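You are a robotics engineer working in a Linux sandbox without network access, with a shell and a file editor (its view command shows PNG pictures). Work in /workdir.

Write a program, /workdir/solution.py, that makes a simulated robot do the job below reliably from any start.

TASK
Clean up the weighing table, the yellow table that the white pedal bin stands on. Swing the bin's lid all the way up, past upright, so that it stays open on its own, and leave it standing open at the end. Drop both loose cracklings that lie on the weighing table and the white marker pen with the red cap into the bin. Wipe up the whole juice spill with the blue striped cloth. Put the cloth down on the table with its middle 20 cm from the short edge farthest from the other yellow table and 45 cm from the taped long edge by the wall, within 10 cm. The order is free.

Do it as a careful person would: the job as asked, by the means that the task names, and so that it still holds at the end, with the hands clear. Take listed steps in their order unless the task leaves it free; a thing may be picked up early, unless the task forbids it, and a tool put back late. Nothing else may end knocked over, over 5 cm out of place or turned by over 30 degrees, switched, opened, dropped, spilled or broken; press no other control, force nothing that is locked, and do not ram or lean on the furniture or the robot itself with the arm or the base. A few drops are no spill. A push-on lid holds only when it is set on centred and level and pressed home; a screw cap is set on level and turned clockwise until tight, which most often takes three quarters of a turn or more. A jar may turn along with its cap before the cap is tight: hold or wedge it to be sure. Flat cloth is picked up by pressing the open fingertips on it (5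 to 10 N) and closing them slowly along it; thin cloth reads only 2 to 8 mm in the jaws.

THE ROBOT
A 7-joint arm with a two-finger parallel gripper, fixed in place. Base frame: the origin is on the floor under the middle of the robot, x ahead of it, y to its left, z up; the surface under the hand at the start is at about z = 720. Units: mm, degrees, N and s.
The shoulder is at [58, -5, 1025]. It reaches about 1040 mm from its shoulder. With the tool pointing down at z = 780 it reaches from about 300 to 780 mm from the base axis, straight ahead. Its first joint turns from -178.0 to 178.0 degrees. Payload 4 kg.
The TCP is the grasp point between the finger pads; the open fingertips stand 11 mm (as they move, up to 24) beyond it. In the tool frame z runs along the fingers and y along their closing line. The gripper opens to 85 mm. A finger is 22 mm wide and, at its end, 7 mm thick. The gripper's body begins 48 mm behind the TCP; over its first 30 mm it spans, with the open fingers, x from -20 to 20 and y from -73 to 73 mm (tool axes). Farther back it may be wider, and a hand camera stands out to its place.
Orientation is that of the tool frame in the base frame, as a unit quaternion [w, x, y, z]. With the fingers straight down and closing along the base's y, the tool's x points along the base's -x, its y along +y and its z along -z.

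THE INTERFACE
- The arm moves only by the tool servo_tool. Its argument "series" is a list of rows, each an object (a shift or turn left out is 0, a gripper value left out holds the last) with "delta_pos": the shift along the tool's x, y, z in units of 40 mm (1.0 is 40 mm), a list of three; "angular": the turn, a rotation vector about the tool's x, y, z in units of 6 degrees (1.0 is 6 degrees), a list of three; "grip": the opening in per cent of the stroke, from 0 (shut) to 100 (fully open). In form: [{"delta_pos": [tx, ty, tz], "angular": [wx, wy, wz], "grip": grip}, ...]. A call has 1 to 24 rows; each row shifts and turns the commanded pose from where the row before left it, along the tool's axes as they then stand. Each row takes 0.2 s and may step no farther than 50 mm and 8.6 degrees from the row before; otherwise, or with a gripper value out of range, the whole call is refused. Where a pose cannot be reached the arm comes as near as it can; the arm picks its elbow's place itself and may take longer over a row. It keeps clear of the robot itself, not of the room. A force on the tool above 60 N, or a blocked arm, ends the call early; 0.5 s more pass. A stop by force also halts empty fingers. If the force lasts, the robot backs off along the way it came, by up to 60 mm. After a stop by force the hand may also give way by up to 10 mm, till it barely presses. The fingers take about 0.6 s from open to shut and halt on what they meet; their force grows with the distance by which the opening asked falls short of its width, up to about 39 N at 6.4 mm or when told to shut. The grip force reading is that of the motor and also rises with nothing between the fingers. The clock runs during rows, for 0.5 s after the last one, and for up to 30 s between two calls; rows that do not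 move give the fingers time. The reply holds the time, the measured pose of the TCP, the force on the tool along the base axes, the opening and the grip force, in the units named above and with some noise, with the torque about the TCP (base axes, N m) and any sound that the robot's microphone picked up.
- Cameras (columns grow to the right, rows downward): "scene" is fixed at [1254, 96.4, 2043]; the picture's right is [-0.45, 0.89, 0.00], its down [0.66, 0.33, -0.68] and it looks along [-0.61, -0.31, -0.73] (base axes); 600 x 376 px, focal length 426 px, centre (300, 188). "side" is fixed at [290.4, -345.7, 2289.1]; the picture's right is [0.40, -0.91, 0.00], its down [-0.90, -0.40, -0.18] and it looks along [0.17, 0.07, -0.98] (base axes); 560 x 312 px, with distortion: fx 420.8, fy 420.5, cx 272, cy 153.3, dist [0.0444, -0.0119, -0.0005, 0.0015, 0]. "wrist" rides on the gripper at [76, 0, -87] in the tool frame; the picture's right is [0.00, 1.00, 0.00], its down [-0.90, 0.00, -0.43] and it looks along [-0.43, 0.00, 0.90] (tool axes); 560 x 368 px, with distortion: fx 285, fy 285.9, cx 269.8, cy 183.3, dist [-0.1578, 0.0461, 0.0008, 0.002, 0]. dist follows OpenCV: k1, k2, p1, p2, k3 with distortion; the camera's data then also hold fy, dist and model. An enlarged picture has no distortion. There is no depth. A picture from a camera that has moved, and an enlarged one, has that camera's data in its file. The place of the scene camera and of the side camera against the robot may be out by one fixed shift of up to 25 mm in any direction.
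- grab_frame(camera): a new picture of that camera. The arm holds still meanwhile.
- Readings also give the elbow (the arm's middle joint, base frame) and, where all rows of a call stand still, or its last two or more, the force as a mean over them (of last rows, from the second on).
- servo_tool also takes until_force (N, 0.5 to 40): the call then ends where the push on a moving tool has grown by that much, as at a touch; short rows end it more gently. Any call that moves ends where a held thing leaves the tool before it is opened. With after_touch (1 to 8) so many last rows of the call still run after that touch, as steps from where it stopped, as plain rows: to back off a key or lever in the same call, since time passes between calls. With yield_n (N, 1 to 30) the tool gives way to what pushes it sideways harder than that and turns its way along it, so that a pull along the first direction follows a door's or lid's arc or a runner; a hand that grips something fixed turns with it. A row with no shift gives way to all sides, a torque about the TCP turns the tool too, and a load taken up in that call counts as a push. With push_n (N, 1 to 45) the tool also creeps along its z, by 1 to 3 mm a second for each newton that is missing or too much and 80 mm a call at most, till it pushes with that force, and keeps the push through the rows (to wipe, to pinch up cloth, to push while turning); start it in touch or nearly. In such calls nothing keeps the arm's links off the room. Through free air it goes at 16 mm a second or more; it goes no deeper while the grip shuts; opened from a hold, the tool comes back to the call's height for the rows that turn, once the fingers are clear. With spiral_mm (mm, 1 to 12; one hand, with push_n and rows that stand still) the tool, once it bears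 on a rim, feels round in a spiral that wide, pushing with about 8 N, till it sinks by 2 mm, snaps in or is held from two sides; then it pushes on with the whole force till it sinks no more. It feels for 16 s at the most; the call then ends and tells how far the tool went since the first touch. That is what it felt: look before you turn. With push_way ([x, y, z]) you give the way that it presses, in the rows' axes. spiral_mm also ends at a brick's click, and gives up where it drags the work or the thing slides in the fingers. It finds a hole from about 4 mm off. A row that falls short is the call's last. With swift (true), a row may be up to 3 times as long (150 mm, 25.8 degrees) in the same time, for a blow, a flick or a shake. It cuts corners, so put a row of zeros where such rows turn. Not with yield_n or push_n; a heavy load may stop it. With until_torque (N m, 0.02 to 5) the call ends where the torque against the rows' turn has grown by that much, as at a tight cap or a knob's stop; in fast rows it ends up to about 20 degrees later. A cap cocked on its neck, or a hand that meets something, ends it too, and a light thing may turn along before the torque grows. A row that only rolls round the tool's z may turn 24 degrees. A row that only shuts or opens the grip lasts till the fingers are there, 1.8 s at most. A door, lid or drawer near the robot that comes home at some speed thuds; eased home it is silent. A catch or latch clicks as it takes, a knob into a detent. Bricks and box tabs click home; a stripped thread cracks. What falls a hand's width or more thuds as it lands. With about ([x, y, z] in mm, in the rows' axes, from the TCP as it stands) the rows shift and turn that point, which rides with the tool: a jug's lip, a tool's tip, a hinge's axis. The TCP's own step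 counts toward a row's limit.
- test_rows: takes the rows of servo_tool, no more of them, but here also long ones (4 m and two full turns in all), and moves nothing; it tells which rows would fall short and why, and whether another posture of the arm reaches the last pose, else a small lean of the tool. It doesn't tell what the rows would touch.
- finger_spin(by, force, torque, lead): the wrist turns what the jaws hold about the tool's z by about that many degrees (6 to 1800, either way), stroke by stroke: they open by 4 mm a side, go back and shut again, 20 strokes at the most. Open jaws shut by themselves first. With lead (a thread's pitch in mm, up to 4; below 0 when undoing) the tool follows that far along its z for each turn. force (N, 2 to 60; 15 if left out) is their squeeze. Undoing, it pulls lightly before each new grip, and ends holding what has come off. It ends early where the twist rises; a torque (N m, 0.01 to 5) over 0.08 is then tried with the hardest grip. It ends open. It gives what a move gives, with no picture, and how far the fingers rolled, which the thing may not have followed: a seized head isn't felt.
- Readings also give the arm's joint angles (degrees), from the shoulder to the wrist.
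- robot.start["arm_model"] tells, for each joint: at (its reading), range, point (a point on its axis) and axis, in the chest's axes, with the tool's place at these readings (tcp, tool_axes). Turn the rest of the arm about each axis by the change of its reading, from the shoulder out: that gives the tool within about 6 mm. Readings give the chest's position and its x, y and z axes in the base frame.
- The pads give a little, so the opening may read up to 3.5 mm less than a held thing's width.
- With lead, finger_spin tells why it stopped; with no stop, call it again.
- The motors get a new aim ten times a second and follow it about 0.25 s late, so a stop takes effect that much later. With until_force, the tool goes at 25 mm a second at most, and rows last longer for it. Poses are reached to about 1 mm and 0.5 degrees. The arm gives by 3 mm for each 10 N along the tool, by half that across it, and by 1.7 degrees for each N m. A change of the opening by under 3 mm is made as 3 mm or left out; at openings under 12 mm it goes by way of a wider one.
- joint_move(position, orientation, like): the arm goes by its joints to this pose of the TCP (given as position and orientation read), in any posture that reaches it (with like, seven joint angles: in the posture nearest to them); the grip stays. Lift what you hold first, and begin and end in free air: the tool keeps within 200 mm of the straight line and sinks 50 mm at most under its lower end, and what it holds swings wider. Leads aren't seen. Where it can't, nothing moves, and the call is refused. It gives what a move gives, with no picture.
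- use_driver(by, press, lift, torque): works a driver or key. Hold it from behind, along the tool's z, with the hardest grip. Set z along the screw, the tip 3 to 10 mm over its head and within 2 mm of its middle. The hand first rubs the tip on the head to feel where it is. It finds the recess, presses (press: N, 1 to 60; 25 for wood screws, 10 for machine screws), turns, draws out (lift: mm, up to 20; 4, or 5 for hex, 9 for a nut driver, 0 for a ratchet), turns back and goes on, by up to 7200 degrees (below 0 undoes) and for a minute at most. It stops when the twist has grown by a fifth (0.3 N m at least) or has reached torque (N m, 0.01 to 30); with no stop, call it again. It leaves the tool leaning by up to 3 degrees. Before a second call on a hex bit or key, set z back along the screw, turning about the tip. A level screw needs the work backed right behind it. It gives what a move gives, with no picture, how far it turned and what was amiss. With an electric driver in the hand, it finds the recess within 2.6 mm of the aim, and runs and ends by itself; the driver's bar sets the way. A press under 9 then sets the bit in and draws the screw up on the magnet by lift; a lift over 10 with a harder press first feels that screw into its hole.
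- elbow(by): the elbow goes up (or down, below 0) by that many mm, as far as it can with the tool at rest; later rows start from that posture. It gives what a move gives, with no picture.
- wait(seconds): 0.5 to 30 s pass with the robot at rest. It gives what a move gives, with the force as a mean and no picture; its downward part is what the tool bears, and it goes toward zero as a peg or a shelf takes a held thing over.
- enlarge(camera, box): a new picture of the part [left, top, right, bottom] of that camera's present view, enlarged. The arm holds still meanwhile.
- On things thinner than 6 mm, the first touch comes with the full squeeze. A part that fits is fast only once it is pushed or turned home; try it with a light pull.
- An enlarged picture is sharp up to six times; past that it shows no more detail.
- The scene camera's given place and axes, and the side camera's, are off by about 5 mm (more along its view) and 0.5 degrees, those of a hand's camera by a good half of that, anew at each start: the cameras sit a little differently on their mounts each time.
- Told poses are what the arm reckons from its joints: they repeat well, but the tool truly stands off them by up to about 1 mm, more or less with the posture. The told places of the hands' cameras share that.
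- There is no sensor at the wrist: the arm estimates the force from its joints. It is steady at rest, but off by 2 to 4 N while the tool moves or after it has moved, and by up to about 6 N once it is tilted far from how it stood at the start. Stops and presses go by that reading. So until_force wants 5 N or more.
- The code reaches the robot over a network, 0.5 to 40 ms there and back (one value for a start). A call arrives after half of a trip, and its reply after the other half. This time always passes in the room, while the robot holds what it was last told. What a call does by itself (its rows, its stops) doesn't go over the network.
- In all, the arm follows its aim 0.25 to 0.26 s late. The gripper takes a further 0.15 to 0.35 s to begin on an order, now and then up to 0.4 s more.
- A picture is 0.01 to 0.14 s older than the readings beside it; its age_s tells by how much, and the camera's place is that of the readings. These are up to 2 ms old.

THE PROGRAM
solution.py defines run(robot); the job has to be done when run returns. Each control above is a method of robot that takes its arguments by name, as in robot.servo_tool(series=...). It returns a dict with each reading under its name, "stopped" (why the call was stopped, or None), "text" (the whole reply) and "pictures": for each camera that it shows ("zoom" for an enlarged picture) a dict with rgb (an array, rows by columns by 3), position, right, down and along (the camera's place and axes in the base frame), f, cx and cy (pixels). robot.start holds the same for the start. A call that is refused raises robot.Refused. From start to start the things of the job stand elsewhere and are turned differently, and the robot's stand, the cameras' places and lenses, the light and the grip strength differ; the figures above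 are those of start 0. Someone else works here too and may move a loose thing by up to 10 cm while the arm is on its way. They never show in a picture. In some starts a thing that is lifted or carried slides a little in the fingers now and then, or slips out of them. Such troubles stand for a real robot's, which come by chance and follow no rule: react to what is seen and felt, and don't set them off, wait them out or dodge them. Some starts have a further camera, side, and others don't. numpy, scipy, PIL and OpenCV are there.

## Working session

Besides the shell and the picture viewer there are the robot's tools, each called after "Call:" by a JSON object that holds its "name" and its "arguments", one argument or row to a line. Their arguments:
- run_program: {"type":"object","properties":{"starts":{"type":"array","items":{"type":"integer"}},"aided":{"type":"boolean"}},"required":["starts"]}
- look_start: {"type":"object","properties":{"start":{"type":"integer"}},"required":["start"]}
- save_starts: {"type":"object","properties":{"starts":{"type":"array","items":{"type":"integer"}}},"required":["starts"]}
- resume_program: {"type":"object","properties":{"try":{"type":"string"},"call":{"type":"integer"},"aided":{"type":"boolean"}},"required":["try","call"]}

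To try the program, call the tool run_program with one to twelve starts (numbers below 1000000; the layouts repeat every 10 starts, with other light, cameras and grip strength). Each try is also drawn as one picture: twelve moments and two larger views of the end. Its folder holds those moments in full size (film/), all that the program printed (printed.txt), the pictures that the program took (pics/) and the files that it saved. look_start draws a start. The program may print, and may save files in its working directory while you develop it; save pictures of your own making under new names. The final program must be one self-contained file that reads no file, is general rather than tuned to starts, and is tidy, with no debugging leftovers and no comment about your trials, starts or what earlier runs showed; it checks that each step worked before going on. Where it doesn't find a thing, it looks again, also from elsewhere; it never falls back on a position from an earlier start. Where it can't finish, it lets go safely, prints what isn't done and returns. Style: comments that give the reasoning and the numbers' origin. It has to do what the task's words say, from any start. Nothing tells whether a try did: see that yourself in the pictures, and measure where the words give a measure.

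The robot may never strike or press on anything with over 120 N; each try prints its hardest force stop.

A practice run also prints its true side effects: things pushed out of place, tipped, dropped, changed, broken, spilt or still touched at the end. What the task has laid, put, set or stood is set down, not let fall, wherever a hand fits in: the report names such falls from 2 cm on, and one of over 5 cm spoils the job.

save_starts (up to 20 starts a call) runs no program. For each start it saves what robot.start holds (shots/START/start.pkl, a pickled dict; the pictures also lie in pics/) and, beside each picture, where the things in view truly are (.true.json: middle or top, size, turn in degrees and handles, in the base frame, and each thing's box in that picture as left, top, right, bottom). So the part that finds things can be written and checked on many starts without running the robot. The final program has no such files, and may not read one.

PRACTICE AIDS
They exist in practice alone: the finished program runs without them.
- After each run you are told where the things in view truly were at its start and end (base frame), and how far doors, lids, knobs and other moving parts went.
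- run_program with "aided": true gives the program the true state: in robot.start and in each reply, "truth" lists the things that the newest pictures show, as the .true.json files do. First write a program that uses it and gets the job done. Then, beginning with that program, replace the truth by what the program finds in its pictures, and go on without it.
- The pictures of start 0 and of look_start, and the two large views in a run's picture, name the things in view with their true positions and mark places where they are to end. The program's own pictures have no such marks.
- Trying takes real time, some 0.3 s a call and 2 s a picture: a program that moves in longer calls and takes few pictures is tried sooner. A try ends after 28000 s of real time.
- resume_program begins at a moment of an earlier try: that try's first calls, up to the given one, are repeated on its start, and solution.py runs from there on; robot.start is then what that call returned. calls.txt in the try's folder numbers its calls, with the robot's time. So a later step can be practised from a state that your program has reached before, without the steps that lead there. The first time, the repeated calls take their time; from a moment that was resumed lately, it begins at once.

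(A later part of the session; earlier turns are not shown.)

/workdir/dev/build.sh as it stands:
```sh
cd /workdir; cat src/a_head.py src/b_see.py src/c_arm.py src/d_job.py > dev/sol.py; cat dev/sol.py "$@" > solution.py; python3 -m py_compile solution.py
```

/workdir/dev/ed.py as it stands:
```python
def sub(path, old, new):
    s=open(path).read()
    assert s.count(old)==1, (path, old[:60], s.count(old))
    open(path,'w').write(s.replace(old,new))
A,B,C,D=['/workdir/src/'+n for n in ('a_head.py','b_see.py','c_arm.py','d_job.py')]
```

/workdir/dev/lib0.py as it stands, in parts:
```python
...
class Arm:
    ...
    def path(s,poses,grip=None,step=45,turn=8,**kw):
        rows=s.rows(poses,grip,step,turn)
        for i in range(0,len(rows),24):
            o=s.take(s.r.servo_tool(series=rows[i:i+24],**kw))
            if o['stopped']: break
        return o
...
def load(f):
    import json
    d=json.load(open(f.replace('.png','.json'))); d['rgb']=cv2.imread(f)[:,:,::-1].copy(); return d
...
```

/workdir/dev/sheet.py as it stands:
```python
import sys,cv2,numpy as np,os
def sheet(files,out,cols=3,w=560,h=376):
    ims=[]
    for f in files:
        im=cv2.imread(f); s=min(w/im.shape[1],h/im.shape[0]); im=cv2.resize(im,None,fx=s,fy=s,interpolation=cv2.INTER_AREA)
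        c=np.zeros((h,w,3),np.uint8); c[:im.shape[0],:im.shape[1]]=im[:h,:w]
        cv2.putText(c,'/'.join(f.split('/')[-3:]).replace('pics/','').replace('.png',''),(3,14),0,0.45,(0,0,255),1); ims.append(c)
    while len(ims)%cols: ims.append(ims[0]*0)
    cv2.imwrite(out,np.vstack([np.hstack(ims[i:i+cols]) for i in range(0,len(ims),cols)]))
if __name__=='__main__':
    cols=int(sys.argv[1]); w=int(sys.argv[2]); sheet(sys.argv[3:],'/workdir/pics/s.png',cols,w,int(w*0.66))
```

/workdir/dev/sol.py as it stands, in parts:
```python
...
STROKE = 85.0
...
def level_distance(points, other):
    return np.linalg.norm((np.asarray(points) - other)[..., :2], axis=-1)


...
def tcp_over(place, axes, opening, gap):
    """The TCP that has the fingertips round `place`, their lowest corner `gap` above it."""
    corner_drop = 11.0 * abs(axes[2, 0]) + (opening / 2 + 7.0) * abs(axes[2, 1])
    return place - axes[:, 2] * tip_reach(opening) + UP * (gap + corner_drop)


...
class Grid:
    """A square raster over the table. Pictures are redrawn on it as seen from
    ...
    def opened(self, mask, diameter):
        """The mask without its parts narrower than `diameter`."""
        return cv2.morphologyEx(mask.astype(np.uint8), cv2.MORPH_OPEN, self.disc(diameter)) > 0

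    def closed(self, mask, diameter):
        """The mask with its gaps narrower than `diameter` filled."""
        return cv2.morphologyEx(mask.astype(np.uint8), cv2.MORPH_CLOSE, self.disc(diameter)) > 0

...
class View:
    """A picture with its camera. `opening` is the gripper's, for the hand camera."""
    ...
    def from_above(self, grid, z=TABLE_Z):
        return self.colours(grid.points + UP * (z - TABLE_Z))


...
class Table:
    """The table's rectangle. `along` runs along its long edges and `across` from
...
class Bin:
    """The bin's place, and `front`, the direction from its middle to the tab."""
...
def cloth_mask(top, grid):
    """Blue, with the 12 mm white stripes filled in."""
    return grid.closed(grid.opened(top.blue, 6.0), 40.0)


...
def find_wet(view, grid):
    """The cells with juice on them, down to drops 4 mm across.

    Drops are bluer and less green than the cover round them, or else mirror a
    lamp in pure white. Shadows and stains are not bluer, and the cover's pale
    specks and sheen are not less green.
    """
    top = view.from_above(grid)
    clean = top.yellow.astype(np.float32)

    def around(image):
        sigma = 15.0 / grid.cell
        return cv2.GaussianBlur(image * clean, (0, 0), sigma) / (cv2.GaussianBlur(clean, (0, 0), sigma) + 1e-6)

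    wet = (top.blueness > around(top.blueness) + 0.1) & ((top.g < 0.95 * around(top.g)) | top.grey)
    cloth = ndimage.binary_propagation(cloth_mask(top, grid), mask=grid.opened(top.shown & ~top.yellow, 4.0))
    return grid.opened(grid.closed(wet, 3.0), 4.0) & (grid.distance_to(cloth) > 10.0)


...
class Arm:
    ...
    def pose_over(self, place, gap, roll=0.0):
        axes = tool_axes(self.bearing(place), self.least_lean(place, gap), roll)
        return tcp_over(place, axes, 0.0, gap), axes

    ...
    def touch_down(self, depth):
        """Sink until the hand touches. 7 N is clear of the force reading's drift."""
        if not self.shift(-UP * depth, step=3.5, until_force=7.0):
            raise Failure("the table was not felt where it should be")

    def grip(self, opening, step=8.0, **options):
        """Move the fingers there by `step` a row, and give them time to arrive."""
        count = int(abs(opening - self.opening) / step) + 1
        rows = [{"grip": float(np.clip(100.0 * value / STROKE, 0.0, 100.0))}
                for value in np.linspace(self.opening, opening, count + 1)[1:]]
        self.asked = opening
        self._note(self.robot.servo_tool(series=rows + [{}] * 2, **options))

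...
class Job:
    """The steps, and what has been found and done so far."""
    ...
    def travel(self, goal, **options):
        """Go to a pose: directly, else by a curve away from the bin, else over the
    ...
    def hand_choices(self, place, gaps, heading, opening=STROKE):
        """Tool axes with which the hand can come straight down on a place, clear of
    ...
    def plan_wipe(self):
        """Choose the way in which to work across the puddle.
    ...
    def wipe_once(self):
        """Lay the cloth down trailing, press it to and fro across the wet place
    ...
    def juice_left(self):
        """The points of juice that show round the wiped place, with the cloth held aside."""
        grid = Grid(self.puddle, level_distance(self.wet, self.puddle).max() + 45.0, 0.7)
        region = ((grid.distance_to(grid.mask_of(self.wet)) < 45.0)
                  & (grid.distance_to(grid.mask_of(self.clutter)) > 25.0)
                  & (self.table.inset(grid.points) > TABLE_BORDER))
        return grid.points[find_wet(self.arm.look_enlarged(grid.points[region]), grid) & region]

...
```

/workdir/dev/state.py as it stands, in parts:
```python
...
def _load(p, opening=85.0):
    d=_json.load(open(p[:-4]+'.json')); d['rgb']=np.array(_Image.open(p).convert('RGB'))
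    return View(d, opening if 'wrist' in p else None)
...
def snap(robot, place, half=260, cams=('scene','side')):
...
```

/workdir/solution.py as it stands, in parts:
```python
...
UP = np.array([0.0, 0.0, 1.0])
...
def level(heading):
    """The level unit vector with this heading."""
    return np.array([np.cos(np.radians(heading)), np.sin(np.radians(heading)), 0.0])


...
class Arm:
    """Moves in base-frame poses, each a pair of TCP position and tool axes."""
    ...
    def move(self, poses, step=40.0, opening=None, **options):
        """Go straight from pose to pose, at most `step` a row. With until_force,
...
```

View /workdir/pics/s.png

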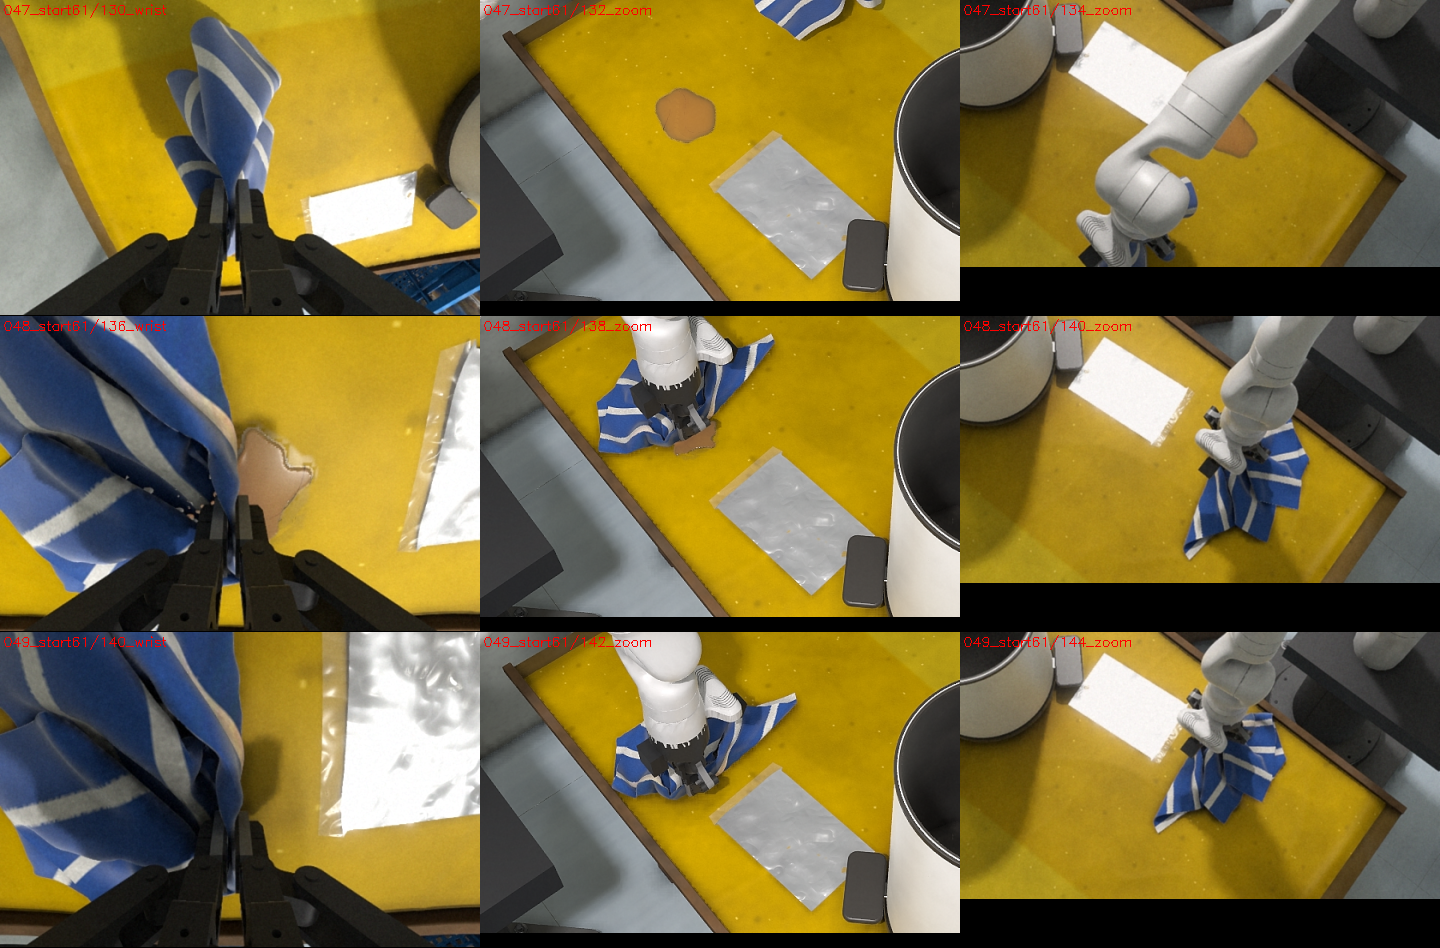

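```bash
cd /workdir && grep -n -A4 "push_n=7.0)" runs/016_start42/solution.py | tail -6; cat > dev/e17.py <<'EOF'

np.set_printoptions(precision=0, suppress=True, linewidth=200)
def run(robot):
    robot.start['pictures']=dict(robot.grab_frame(camera='wrist')['pictures'])
    arm=Arm(robot); p=arm.position.copy(); way=level(-90.)
    for back,up in PATH:
        arm.move([(p-way*back+UP*up,arm.axes)],step=20.)
        t=robot.grab_frame(camera='wrist')['truth']; t=t['things'] if isinstance(t,dict) else t
        snap(robot,np.array([p[0]+70,p[1]+10,720]),150,cams=('scene',))
        print(back,up,[np.array(x['own_corners'])[:,:2].ravel() for x in t if 'cloth' in x['name']],[x['centre'] for x in t if 'flat pouch' in x['name']])
EOF
echo "PATH=[(10,6),(45,7),(80,7),(115,7),(150,7),(190,8)]" > dev/p.py
sh dev/build.sh dev/state.py dev/e17.py dev/p.py
```

```text
--
1279:        arm.move([pose(corner, gap) for corner in corners], step=17.0, push_n=7.0)
1280-        arm.move([pose(corners[-1] - way * 45.0, 55.0), pose(behind, self.cloth_hang)], step=20.0)
1281-        self.require_cloth()
1282-
1283-    def juice_left(self):
```

Call:
{"name": "resume_program", "arguments": {
  "try": "046_start61",
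  "call": 110,
  "aided": true
}}

```text
start 61: the program ran to its end; ended at 214 s after 20 calls; force stops 0; side effects: dish cloth is still touched; picture: runs/050_start61/film.png
truly, at the start (base frame, mm): pedal bin lid middle [549.0, -519.0, 1083.0], turned to -0.0 degrees (shut 0.0, open 94.0); pork crackling middle [335.0, 42.0, 727.0], turned 73.0 degrees; pedal bin middle [550.0, -520.0, 892.0], turned -135.0 degrees; pork crackling middle [335.0, -190.0, 726.0], turned -45.0 degrees; marker pen middle [390.0, 120.0, 729.0], turned -180.0 degrees; dish cloth middle [649.0, -99.0, 721.0], its own corners [[825.0, -235.0, 721.0], [785.0, 66.0, 721.0], [483.0, 31.0, 721.0], [523.0, -269.0, 721.0]], 100% lying open; weighing table top [680.0, -350.0, 720.0], turned 90.0 degrees
truly, at the end (base frame, mm): pedal bin lid middle [655.0, -625.0, 1194.0], turned to 94.0 degrees (shut 0.0, open 94.0); pedal bin middle [550.0, -520.0, 892.0], turned -135.0 degrees; pork crackling middle [566.0, -607.0, 749.0], turned 103.0 degrees; dish cloth middle [391.0, 26.0, 730.0], its own corners [[405.0, -139.0, 722.0], [501.0, 25.0, 721.0], [432.0, 125.0, 721.0], [365.0, 56.0, 721.0]], 28% lying open; weighing table top [680.0, -350.0, 720.0], turned 90.0 degrees; flat pouch middle [431.0, -285.0, 722.0]
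truly, parts that move: pedal bin lid turns from 0 (shut) to 94 (open) degrees: -0 at the start, -0 to 94 on the way, 94 at the end; pedal turns from 0 (shut) to 6 (open) degrees: -0 at the start, -0 to -0 on the way, -0 at the end
10 6 [array([ 570., -114.,  490.,  -29.,  420.,    2.,  359.,  -31.])] [[431.0, -285.0, 722.0]]
45 7 [array([ 565., -130.,  492.,  -27.,  416.,   16.,  359.,  -31.])] [[431.0, -285.0, 722.0]]
80 7 [array([ 535., -169.,  495.,  -26.,  414.,   37.,  359.,  -28.])] [[431.0, -285.0, 722.0]]
115 7 [array([ 475., -193.,  503.,  -23.,  424.,   63.,  365.,   -7.])] [[431.0, -285.0, 722.0]]
150 7 [array([ 428., -176.,  502.,   -6.,  430.,   85.,  364.,   17.])] [[431.0, -285.0, 722.0]]
190 8 [array([ 405., -139.,  501.,   25.,  432.,  125.,  365.,   56.])] [[431.0, -285.0, 722.0]]
```

```bash
cd /workdir && echo "PATH=[(15,25),(35,55),(60,90),(95,130),(140,175),(200,215)]" > dev/p.py; sh dev/build.sh dev/state.py dev/e17.py dev/p.py
```

```text
(no output)
```

Call:
{"name": "resume_program", "arguments": {
  "try": "046_start61",
  "call": 110,
  "aided": true
}}

```text
start 61: the program ran to its end; ended at 216 s after 20 calls; force stops 0; side effects: dish cloth is still touched; picture: runs/051_start61/film.png
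truly, at the start (base frame, mm): pedal bin lid middle [549.0, -519.0, 1083.0], turned to -0.0 degrees (shut 0.0, open 94.0); pork crackling middle [335.0, 42.0, 727.0], turned 73.0 degrees; pedal bin middle [550.0, -520.0, 892.0], turned -135.0 degrees; pork crackling middle [335.0, -190.0, 726.0], turned -45.0 degrees; marker pen middle [390.0, 120.0, 729.0], turned -180.0 degrees; dish cloth middle [649.0, -99.0, 721.0], its own corners [[825.0, -235.0, 721.0], [785.0, 66.0, 721.0], [483.0, 31.0, 721.0], [523.0, -269.0, 721.0]], 100% lying open; weighing table top [680.0, -350.0, 720.0], turned 90.0 degrees
truly, at the end (base frame, mm): pedal bin lid middle [655.0, -625.0, 1194.0], turned to 94.0 degrees (shut 0.0, open 94.0); pedal bin middle [550.0, -520.0, 892.0], turned -135.0 degrees; pork crackling middle [566.0, -607.0, 749.0], turned 103.0 degrees; dish cloth middle [372.0, 62.0, 870.0], its own corners [[421.0, 36.0, 764.0], [432.0, 98.0, 778.0], [372.0, 122.0, 797.0], [339.0, 28.0, 795.0]], 15% lying open; weighing table top [680.0, -350.0, 720.0], turned 90.0 degrees; flat pouch middle [431.0, -285.0, 722.0]
truly, parts that move: pedal bin lid turns from 0 (shut) to 94 (open) degrees: -0 at the start, -0 to 94 on the way, 94 at the end; pedal turns from 0 (shut) to 6 (open) degrees: -0 at the start, -0 to -0 on the way, -0 at the end
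15 25 [array([ 568., -120.,  491.,  -25.,  419.,    4.,  358.,  -32.])] [[431.0, -285.0, 722.0]]
35 55 [array([ 559., -136.,  492.,  -23.,  418.,    8.,  358.,  -32.])] [[431.0, -285.0, 722.0]]
60 90 [array([ 506., -179.,  479.,  -20.,  414.,    8.,  347.,  -29.])] [[431.0, -285.0, 722.0]]
95 130 [array([ 460., -121.,  444.,   11.,  391.,   17.,  328.,  -53.])] [[431.0, -285.0, 722.0]]
140 175 [array([420., -22., 434.,  39., 370.,  63., 343., -35.])] [[431.0, -285.0, 722.0]]
200 215 [array([423.,  35., 432.,  98., 372., 124., 338.,  31.])] [[431.0, -285.0, 722.0]]
```

```bash
cd /workdir; python3 dev/sheet.py 6 300 $(for d in $(ls -d runs/* | tail -2); do ls $d/pics/*wrist.png | tail -6; ls $d/pics/*zoom.png; done)
```

```text
(no output)
```

View /workdir/pics/s.png

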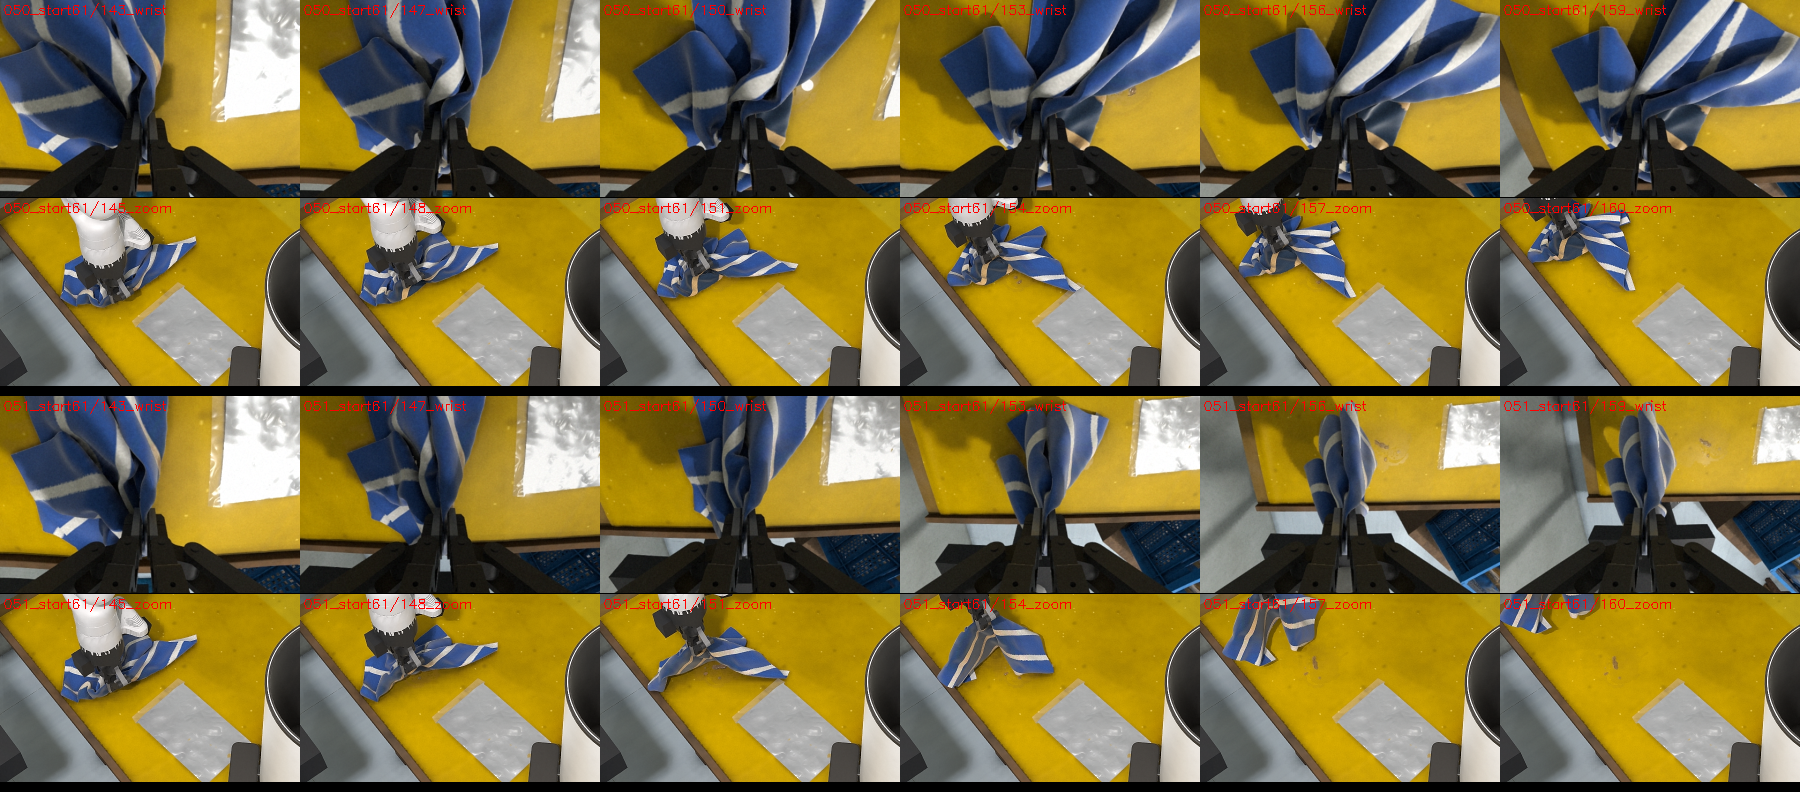

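```bash
cd /workdir && cat > dev/e18.py <<'EOF'

np.set_printoptions(precision=0, suppress=True, linewidth=200)
def _truth(robot):
    t=robot.grab_frame(camera='wrist')['truth']; t=t['things'] if isinstance(t,dict) else t
    return {x['name']:x for x in t}
def run(robot):
    folder='046_start61'
    job=Job(robot); arm=job.arm
    pics=sorted(_glob.glob('/workdir/runs/%s/pics/*.png'%folder))
    job.survey_views=[_load(p) for p in [p for p in pics if 'wrist' in p][2:8]]
    job.table=Table(job.survey_views+[_load(p) for p in pics if '000_s' in p])
    job.bin=Bin(np.array([550.,-520,720]),level(135.)); job.lid_open=True
    job.cloth_place=np.array([649.,-99,720]); job.puddle=np.array([400.,-79,720]); job.goal=np.array([520.,0,720])
    job.plan_wipe(); way=job.wipe_way; side=np.cross(UP,way)
    normal=level(-82.5); spot=np.array([654.,-102,720])+normal*OFFSET
    axes=next(job.hand_choices(spot,[0.,100.],7.5))
    job.travel((tcp_over(spot, axes, STROKE, 100.0), axes))
    arm.move([(tcp_over(spot, axes, STROKE, 25.0), axes)], step=20.0); arm.touch_down(35.0)
    arm.grip(0.0, step=5.0, push_n=7.0)
    hang=job.cloth_hang=np.hypot(150,150+OFFSET)
    arm.move([arm.pose_over(spot, hang)], step=18.0)
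    def note(tag):
        t=_truth(robot); c=np.array(t['dish cloth']['own_corners'])-job.puddle
        print(tag,'w',arm.opening,'tips %.0f'%((arm.tips-job.puddle)@way),'ahead',c@way,'side',c@side,'z',c[:,2])
        snap(robot,np.array([440.,-20,720]),200,cams=('scene',))
    mv=arm.move; n=[0]
    def move(poses,**k):
        if len(poses)==3 and k.get('step')==20.0:
            p=arm.position.copy(); note('end')
            for back,up in PATHS[n[0]]:
                mv([(p-way*back+UP*up,arm.axes)],step=20.); note('  back %d up %d'%(back,up))
            n[0]+=1
            return mv(poses[-1:],**k)
        r=mv(poses,**k)
        if len(poses)==2 and k.get('step')==20.0: note('laid')
        return r
    arm.move=move
    for _ in PATHS:
        job.wipe_once(); print('left',len(job.juice_left()))
OFFSET=95.
PATHS=[[(60,7),(100,7),(140,7),(190,8)],[(35,45),(65,85),(95,125),(135,175)]]
EOF
sh dev/build.sh dev/state.py dev/e18.py
```

```text
(no output)
```

Call:
{"name": "resume_program", "arguments": {
  "try": "046_start61",
  "call": 96,
  "aided": true
}}

```text
start 61: the program ran to its end; ended at 245 s after 58 calls; force stops 0; side effects: dish cloth is still touched; picture: runs/052_start61/film.png
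truly, at the start (base frame, mm): pedal bin lid middle [549.0, -519.0, 1083.0], turned to -0.0 degrees (shut 0.0, open 94.0); pork crackling middle [335.0, 42.0, 727.0], turned 73.0 degrees; pedal bin middle [550.0, -520.0, 892.0], turned -135.0 degrees; pork crackling middle [335.0, -190.0, 726.0], turned -45.0 degrees; marker pen middle [390.0, 120.0, 729.0], turned -180.0 degrees; dish cloth middle [649.0, -99.0, 721.0], its own corners [[825.0, -235.0, 721.0], [785.0, 66.0, 721.0], [483.0, 31.0, 721.0], [523.0, -269.0, 721.0]], 100% lying open; weighing table top [680.0, -350.0, 720.0], turned 90.0 degrees
truly, at the end (base frame, mm): pedal bin lid middle [655.0, -625.0, 1194.0], turned to 94.0 degrees (shut 0.0, open 94.0); pork crackling middle [520.0, -428.0, 749.0], turned 140.0 degrees; pedal bin middle [550.0, -520.0, 892.0], turned -135.0 degrees; pork crackling middle [566.0, -607.0, 749.0], turned 103.0 degrees; marker pen middle [604.0, -525.0, 752.0], turned 132.0 degrees; dish cloth middle [400.0, 115.0, 913.0], its own corners [[386.0, 93.0, 910.0], [461.0, 155.0, 779.0], [365.0, 169.0, 773.0], [316.0, 98.0, 920.0]], 15% lying open; weighing table top [680.0, -350.0, 720.0], turned 90.0 degrees
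truly, parts that move: pedal bin lid turns from 0 (shut) to 94 (open) degrees: -0 at the start, -0 to 94 on the way, 94 at the end; pedal turns from 0 (shut) to 6 (open) degrees: -0 at the start, -0 to -0 on the way, -0 at the end
laid w 3.1 tips -44 ahead [ -60. -190. -255.  -90.] side [ 62.  64. -49. -45.] z [9. 1. 1. 1.]
end w 3.1 tips 56 ahead [  13.  -77. -167.    2.] side [ 73.  54. -65. -49.] z [2. 1. 1. 1.]
  back 60 up 7 w 3.1 tips -4 ahead [  19.  -79. -210.  -36.] side [ 70.  53. -37. -59.] z [1. 1. 1. 1.]
  back 100 up 7 w 3.1 tips -45 ahead [  23.  -85. -242.  -72.] side [ 58.  56. -13. -57.] z [2. 1. 1. 1.]
  back 140 up 7 w 3.1 tips -84 ahead [  12.  -97. -269. -108.] side [ 25.  52.  16. -56.] z [2. 1. 1. 1.]
  back 190 up 8 w 3.1 tips -135 ahead [ -27. -114. -292. -158.] side [-16.  49.  54. -53.] z [ 2.  1. -1.  1.]
left 5224
laid w 3.1 tips -43 ahead [ -64. -205. -257. -100.] side [-20.  61. -35. -28.] z [13.  1.  1.  1.]
end w 2.7 tips 56 ahead [  33.  -94. -175.   -1.] side [-52.  60. -67. -47.] z [1. 1. 1. 1.]
  back 35 up 45 w 3.1 tips 20 ahead [  20.  -94. -177.   -3.] side [-53.  60. -65. -49.] z [7. 1. 1. 1.]
  back 65 up 85 w 3.1 tips -10 ahead [  -6.  -94. -181.    4.] side [-49.  60. -62. -81.] z [4. 1. 1. 3.]
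  back 95 up 125 w 3.1 tips -39 ahead [ -37.  -94. -182.  -13.] side [ -35.   60.  -60. -109.] z [32.  1.  1. 40.]
  back 135 up 175 w 3.1 tips -80 ahead [ -75.  -91. -185.  -50.] side [-44.  51. -59. -95.] z [80.  1.  1. 92.]
left 647
```

```bash
cd /workdir; python3 dev/sheet.py 7 260 $(ls -d runs/* | tail -1)/pics/*zoom.png
```

```text
(no output)
```

View /workdir/pics/s.png

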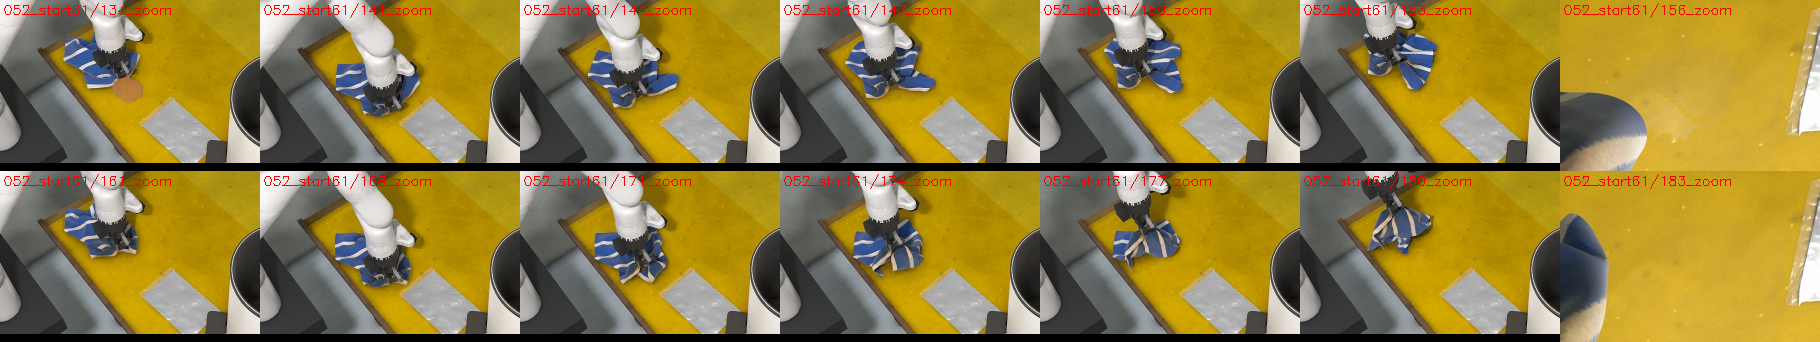

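```bash
cd /workdir && python3 - <<'EOF'
exec(open('dev/ed.py').read())
sub(B,'''    cloth = ndimage.binary_propagation(cloth_mask(top, grid), mask=grid.opened(top.shown & ~top.yellow, 4.0))
''','''    # Soaked, the cloth is only a dull blue, and its stripes have the colour of the juice.
    cloth = ndimage.binary_propagation(grid.opened(top.b > 1.15 * top.r, 6.0),
                                       mask=grid.closed(grid.opened(top.shown & ~top.yellow, 4.0), 4.0))
''')
EOF
sh dev/build.sh; cat > dev/wetview.py <<'EOF'
import sys,json,numpy as np,cv2
sys.path.insert(0,'/workdir/dev'); import sol
PUD={0:(451,-28),1:(401,-78),2:(400,-28),4:(400,-28),8:(400,-28),5:(351,-28),7:(351,-28),9:(351,-28),3:(228,-266),6:(228,-266)}
tiles=[]
for p in sys.argv[2:]:
    d=json.load(open(p[:-4]+'.json')); d['rgb']=cv2.imread(p)[...,::-1].copy(); v=sol.View(d)
    c=np.array([*PUD[int(p.split('start')[1].split('/')[0])%10],720.]); g=sol.Grid(c,95.,0.7)
    top=v.from_above(g); wet=sol.find_wet(v,g)&(sol.level_distance(g.points,c)<87)
    im=np.dstack([top.b,top.g,top.r]).astype(np.uint8).copy()
    cv2.drawContours(im,cv2.findContours(wet.astype(np.uint8),1,1)[0],-1,(255,0,255),1); cv2.circle(im,(136,136),62,(0,160,0),1)
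    cv2.putText(im,p.split('/')[-3][4:]+'/'+p.split('/')[-1][:3]+' %d'%wet.sum(),(2,14),0,0.45,(0,0,255)); tiles.append(cv2.resize(im,(220,220),interpolation=cv2.INTER_AREA))
n=int(sys.argv[1])
while len(tiles)%n: tiles.append(tiles[0]*0)
cv2.imwrite('/workdir/pics/s.png',np.vstack([np.hstack(tiles[i:i+n]) for i in range(0,len(tiles),n)]))
EOF
python3 dev/wetview.py 7 runs/052_start61/pics/156_zoom.png runs/052_start61/pics/183_zoom.png $(for s in 60 62 63; do ls runs/046_start$s/pics/*zoom.png | head -1; done) $(for s in 60 62 63 64 65 66 67 68 69; do ls runs/046_start$s/pics/*zoom.png | tail -1; done)
```

```text
(no output)
```

View /workdir/pics/s.png

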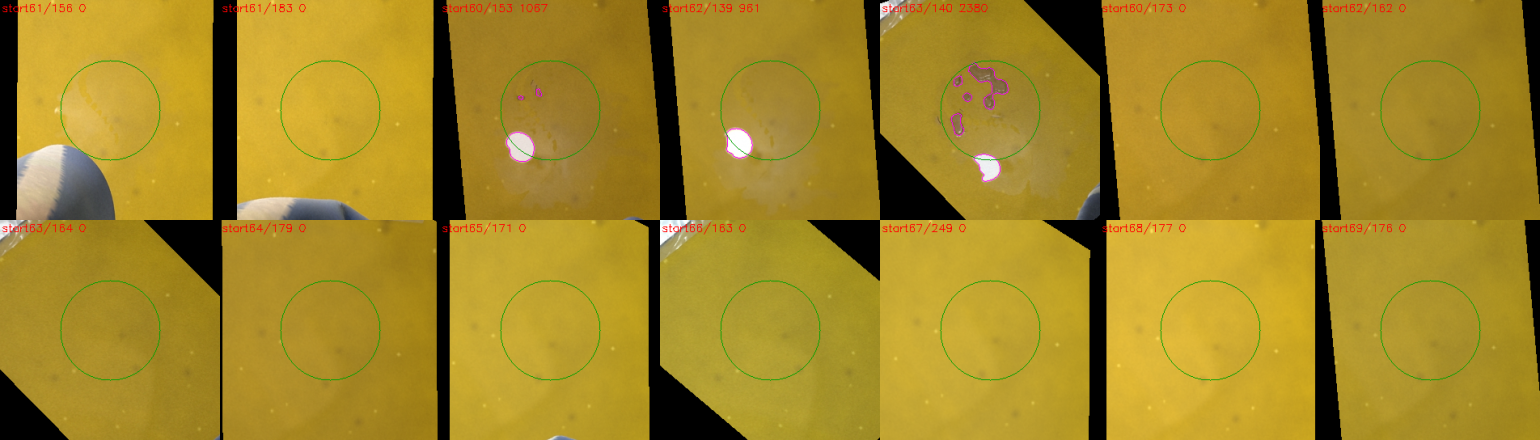

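```bash
cd /workdir && wc -l src/*.py solution.py && cat src/a_head.py && cat dev/build.sh && cat dev/ed.py
```

```text
   249 src/a_head.py
   344 src/b_see.py
   204 src/c_arm.py
   673 src/d_job.py
  1470 solution.py
  2940 total
"""Clean up the weighing table.

The robot surveys the table, swings the bin's lid open by its tab, drops the
cracklings and the marker into the bin, wipes up the juice and puts the cloth
down. The small things go first, since the cloth would sweep them about.

Units are mm, degrees and N, in the base frame. Sizes are those of the things
themselves; where anything lies is always taken from this run's pictures.
"""
from collections import namedtuple

import cv2
import numpy as np
from scipy import ndimage
from scipy.spatial.transform import Rotation

UP = np.array([0.0, 0.0, 1.0])
TABLE_Z = 720.0        # given; each grasp feels for the surface as well
TABLE_BORDER = 35.0    # bare wood round the yellow cover, at its widest
GOAL_FROM_SHORT_EDGE = 200.0
GOAL_FROM_TAPED_EDGE = 450.0
GOAL_TOLERANCE = 60.0  # 100 is allowed; the rest is for errors of measurement

# The pedal bin is a cylinder. The hinge lies on its rim; opposite the hinge a
# flat dark tab stands out from the lid, and below that the pedal from the wall.
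BIN_RADIUS = 125.0
RIM_Z = TABLE_Z + 345.0
HINGE_Z = TABLE_Z + 349.0
LID_THICKNESS = 35.0
LID_STOP = 94.0        # degrees from shut to where the lid rests open
TAB_LENGTH = 24.0
TAB_WIDTH = 80.0
PEDAL_LENGTH = 53.0
PEDAL_WIDTH = 100.0
PEDAL_Z = TABLE_Z + 45.0

CLOTH_SIDE = 300.0

# height and width are the thing's own; the jaws open 11 mm wider on each side,
# three times the error of the hand camera's place.
Kind = namedtuple("Kind", "name count height width opening")
CRACKLING = Kind("crackling", 2, 13.0, 28.0, 50.0)
MARKER = Kind("marker", 1, 18.0, 18.0, 40.0)
MARKER_LENGTH = 135.0
THINNEST = 7.0    # a crackling held on edge still reads 9 mm or more in the jaws
FIRM_GRIP = 12.0  # a step of the fingers beyond it is still far from the full grip, which can crush a crackling
LOOSE_GRIP = 8.0  # a third less: the thing has shifted in the fingers

# A thing as seen: its middle on the table, its long axis (if it has one), and
# how clearly it showed.
Sighting = namedtuple("Sighting", "place axis score")

STROKE = 85.0


class Failure(Exception):
    """A step cannot be done; the text says why."""


class OutOfReach(Failure):
    """The hand cannot get to a place."""


# ---------------------------------------------------------------- geometry

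def unit(vector):
    return np.asarray(vector, float) / np.linalg.norm(vector)


def level(heading):
    """The level unit vector with this heading."""
    return np.array([np.cos(np.radians(heading)), np.sin(np.radians(heading)), 0.0])


def heading_of(vector):
    return float(np.degrees(np.arctan2(vector[1], vector[0])))


def wrapped(angle):
    return (angle + 180.0) % 360.0 - 180.0


def at_height(point, z):
    return np.array([point[0], point[1], z], float)


def level_distance(points, other):
    return np.linalg.norm((np.asarray(points) - other)[..., :2], axis=-1)


def turn(axis, angle):
    return cv2.Rodrigues(np.eye(3)["xyz".index(axis)] * np.radians(angle))[0]


def tool_axes(heading, lean, roll=0.0):
    """The fingers point down and `lean` towards `heading`.

    With no roll the hand camera is on the heading's side, from where it looks
    back and down, and the last joint is in the middle of its range.
    """
    return turn("z", heading) @ turn("y", -lean) @ np.diag([1.0, -1.0, -1.0]) @ turn("z", roll)


def roll_of(axes, heading):
    rightward = level(heading - 90.0)
    return float(np.degrees(np.arctan2(axes[:, 0] @ rightward, axes[:, 1] @ rightward)))


def tip_reach(opening):
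    """How far the fingertips stand beyond the TCP.

    They swing on 57 mm links, which gives the stated 11 mm open and 24 mm shut.
    """
    return 24.2 - 57.0 + np.sqrt(57.0 ** 2 - (opening / 2 - 5.0) ** 2)


def tcp_over(place, axes, opening, gap):
    """The TCP that has the fingertips round `place`, their lowest corner `gap` above it."""
    corner_drop = 11.0 * abs(axes[2, 0]) + (opening / 2 + 7.0) * abs(axes[2, 1])
    return place - axes[:, 2] * tip_reach(opening) + UP * (gap + corner_drop)


# ---------------------------------------------------------------- pictures

class Grid:
    """A square raster over the table. Pictures are redrawn on it as seen from
    above, so that sizes in it are true and different pictures can be compared."""

    def __init__(self, middle, half, cell):
        self.cell = cell
        steps = np.arange(-half, half + cell / 2, cell)
        x, y = np.meshgrid(middle[0] + steps, middle[1] + steps)
        self.points = np.dstack([x, y, np.full_like(x, TABLE_Z)])

    def sample(self, image, points):
        """The image's values at these points."""
        index = np.rint((points - self.points[0, 0]) / self.cell).astype(int)
        index = np.clip(index, 0, len(image) - 1)
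        return image[index[..., 1], index[..., 0]]

    def mask_of(self, points):
        """The cells that hold one of these points."""
        mask = np.zeros(self.points.shape[:2], bool)
        index = np.rint((points - self.points[0, 0]) / self.cell).astype(int)[:, :2]
        index = index[np.all((index >= 0) & (index < len(mask)), axis=1)]
        mask[index[:, 1], index[:, 0]] = True
        return mask

    def disc(self, diameter):
        size = int(diameter / self.cell) // 2 * 2 + 1
        return cv2.getStructuringElement(cv2.MORPH_ELLIPSE, (size, size))

    def opened(self, mask, diameter):
        """The mask without its parts narrower than `diameter`."""
        return cv2.morphologyEx(mask.astype(np.uint8), cv2.MORPH_OPEN, self.disc(diameter)) > 0

    def closed(self, mask, diameter):
        """The mask with its gaps narrower than `diameter` filled."""
        return cv2.morphologyEx(mask.astype(np.uint8), cv2.MORPH_CLOSE, self.disc(diameter)) > 0

    def distance_to(self, mask):
        cells = cv2.distanceTransform((~mask).astype(np.uint8), cv2.DIST_L2, 5)
        return np.minimum(cells, 2 * len(mask)) * self.cell

    def area(self, mask):
        return mask.sum() * self.cell ** 2

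    def blobs(self, mask, least_area):
        """The mask's connected parts, the largest first."""
        labels, count = ndimage.label(mask)
        areas = np.bincount(labels.ravel(), minlength=count + 1)[1:] * self.cell ** 2
        return [labels == i + 1 for i in np.argsort(-areas) if areas[i] >= least_area]


class View:
    """A picture with its camera. `opening` is the gripper's, for the hand camera."""

    def __init__(self, picture, opening=None):
        self.rgb = picture["rgb"]
        self.position = np.array(picture["position"], float)
        self.axes = np.array([picture["right"], picture["down"], picture["along"]], float)
        self.focal = np.array([picture["f"], picture.get("fy", picture["f"])])
        self.centre = np.array([picture["cx"], picture["cy"]])
        self.dist = picture.get("dist", np.zeros(5))
        self.opening = opening

    def project(self, points):
        """The points' pixels, and whether the picture shows them."""
        local = (points - self.position) @ self.axes.T
        depth = np.maximum(local[..., 2], 1.0)
        x, y = local[..., 0] / depth, local[..., 1] / depth
        r2 = x * x + y * y
        k1, k2, p1, p2, k3 = self.dist
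        gain = 1 + r2 * (k1 + r2 * (k2 + r2 * k3))
        pixels = self.centre + self.focal * np.stack(
            [x * gain + 2 * p1 * x * y + p2 * (r2 + 2 * x * x),
             y * gain + p1 * (r2 + 2 * y * y) + 2 * p2 * x * y], axis=-1)
        last = np.array(self.rgb.shape[1::-1]) - 1
        shown = (local[..., 2] > 1.0) & np.all((pixels >= 0) & (pixels <= last), axis=-1)
        if self.opening is not None:
            # From the camera's place on the hand, the fingers cover the picture
            # below y = 0.08, but for the gap between them, 120 mm away.
            gap = (self.opening / 2 - 9.0) / 120.0
            shown &= (y < 0.06) | ((np.abs(x) < gap) & (y < 0.5))
        return np.clip(pixels, -1e4, 1e4), shown

    def colours(self, points):
        """What the picture shows at a two-dimensional array of points."""
        pixels, shown = self.project(points)
        rgb = cv2.remap(self.rgb, pixels.astype(np.float32), None, cv2.INTER_LINEAR)
        return Colours(rgb, shown)

    def from_above(self, grid, z=TABLE_Z):
        return self.colours(grid.points + UP * (z - TABLE_Z))


class Colours:
    """Colour classes. They go by ratios, as brightness differs between cameras."""

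    def __init__(self, rgb, shown):
        self.shown = shown
        r, g, b = np.moveaxis(rgb.astype(np.float32) * shown[..., None], -1, 0)
        self.r, self.g, self.b = r, g, b
        self.high = np.maximum(np.maximum(r, g), b)
        self.low = np.minimum(np.minimum(r, g), b)
        # Blue over red is under 0.25 on the yellow cover, 0.35 to 0.6 on wood,
        # juice and cracklings, and 0.9 or more on the floor and the walls.
        self.blueness = b / np.maximum(r, 1.0)
        self.warm = (b < 0.75 * r) & (g < 1.1 * r) & (r > 20)
        cover = self.warm & (b < 0.25 * r) & (g > 0.68 * r)
        self.light = float(np.median(r[cover])) if cover.any() else 180.0
        # Hue from yellow (0) to red (1), less the cover's, so that the camera's
        # colour cast drops out. Wood and cracklings have 0.15, juice 0.25. The
        # lamps' sheen pales the cover but leaves its hue.
        hue = (r - g) / np.maximum(r - b, 1.0)
        self.redness = hue - (np.median(hue[cover]) if cover.any() else 0.2)
        self.yellow = cover | ((np.abs(self.redness) < 0.08) & (b < 0.5 * r))
        self.blue = (b > 1.6 * r) & (b > 1.3 * g) & (b > 40)
        self.red = (g < 0.66 * r) & (hue > 0.72) & (r > 50)
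        self.grey = self.low > 0.72 * self.high
        # Tan is high where there is much blue, unlike on the cover, but still
        # clearly more red and green, unlike on anything white, red or blue.
        self.tan = np.maximum(np.minimum(b, 2.0 * (np.minimum(r, g) - b)), 0)


def share(masks, tops):
    """For each cell, the share of the pictures showing it in which the mask is set."""
    return np.sum(masks, axis=0) / np.maximum(np.sum([top.shown for top in tops], axis=0), 1)

cd /workdir; cat src/a_head.py src/b_see.py src/c_arm.py src/d_job.py > dev/sol.py; cat dev/sol.py "$@" > solution.py; python3 -m py_compile solution.py
def sub(path, old, new):
    s=open(path).read()
    assert s.count(old)==1, (path, old[:60], s.count(old))
    open(path,'w').write(s.replace(old,new))
A,B,C,D=['/workdir/src/'+n for n in ('a_head.py','b_see.py','c_arm.py','d_job.py')]
```

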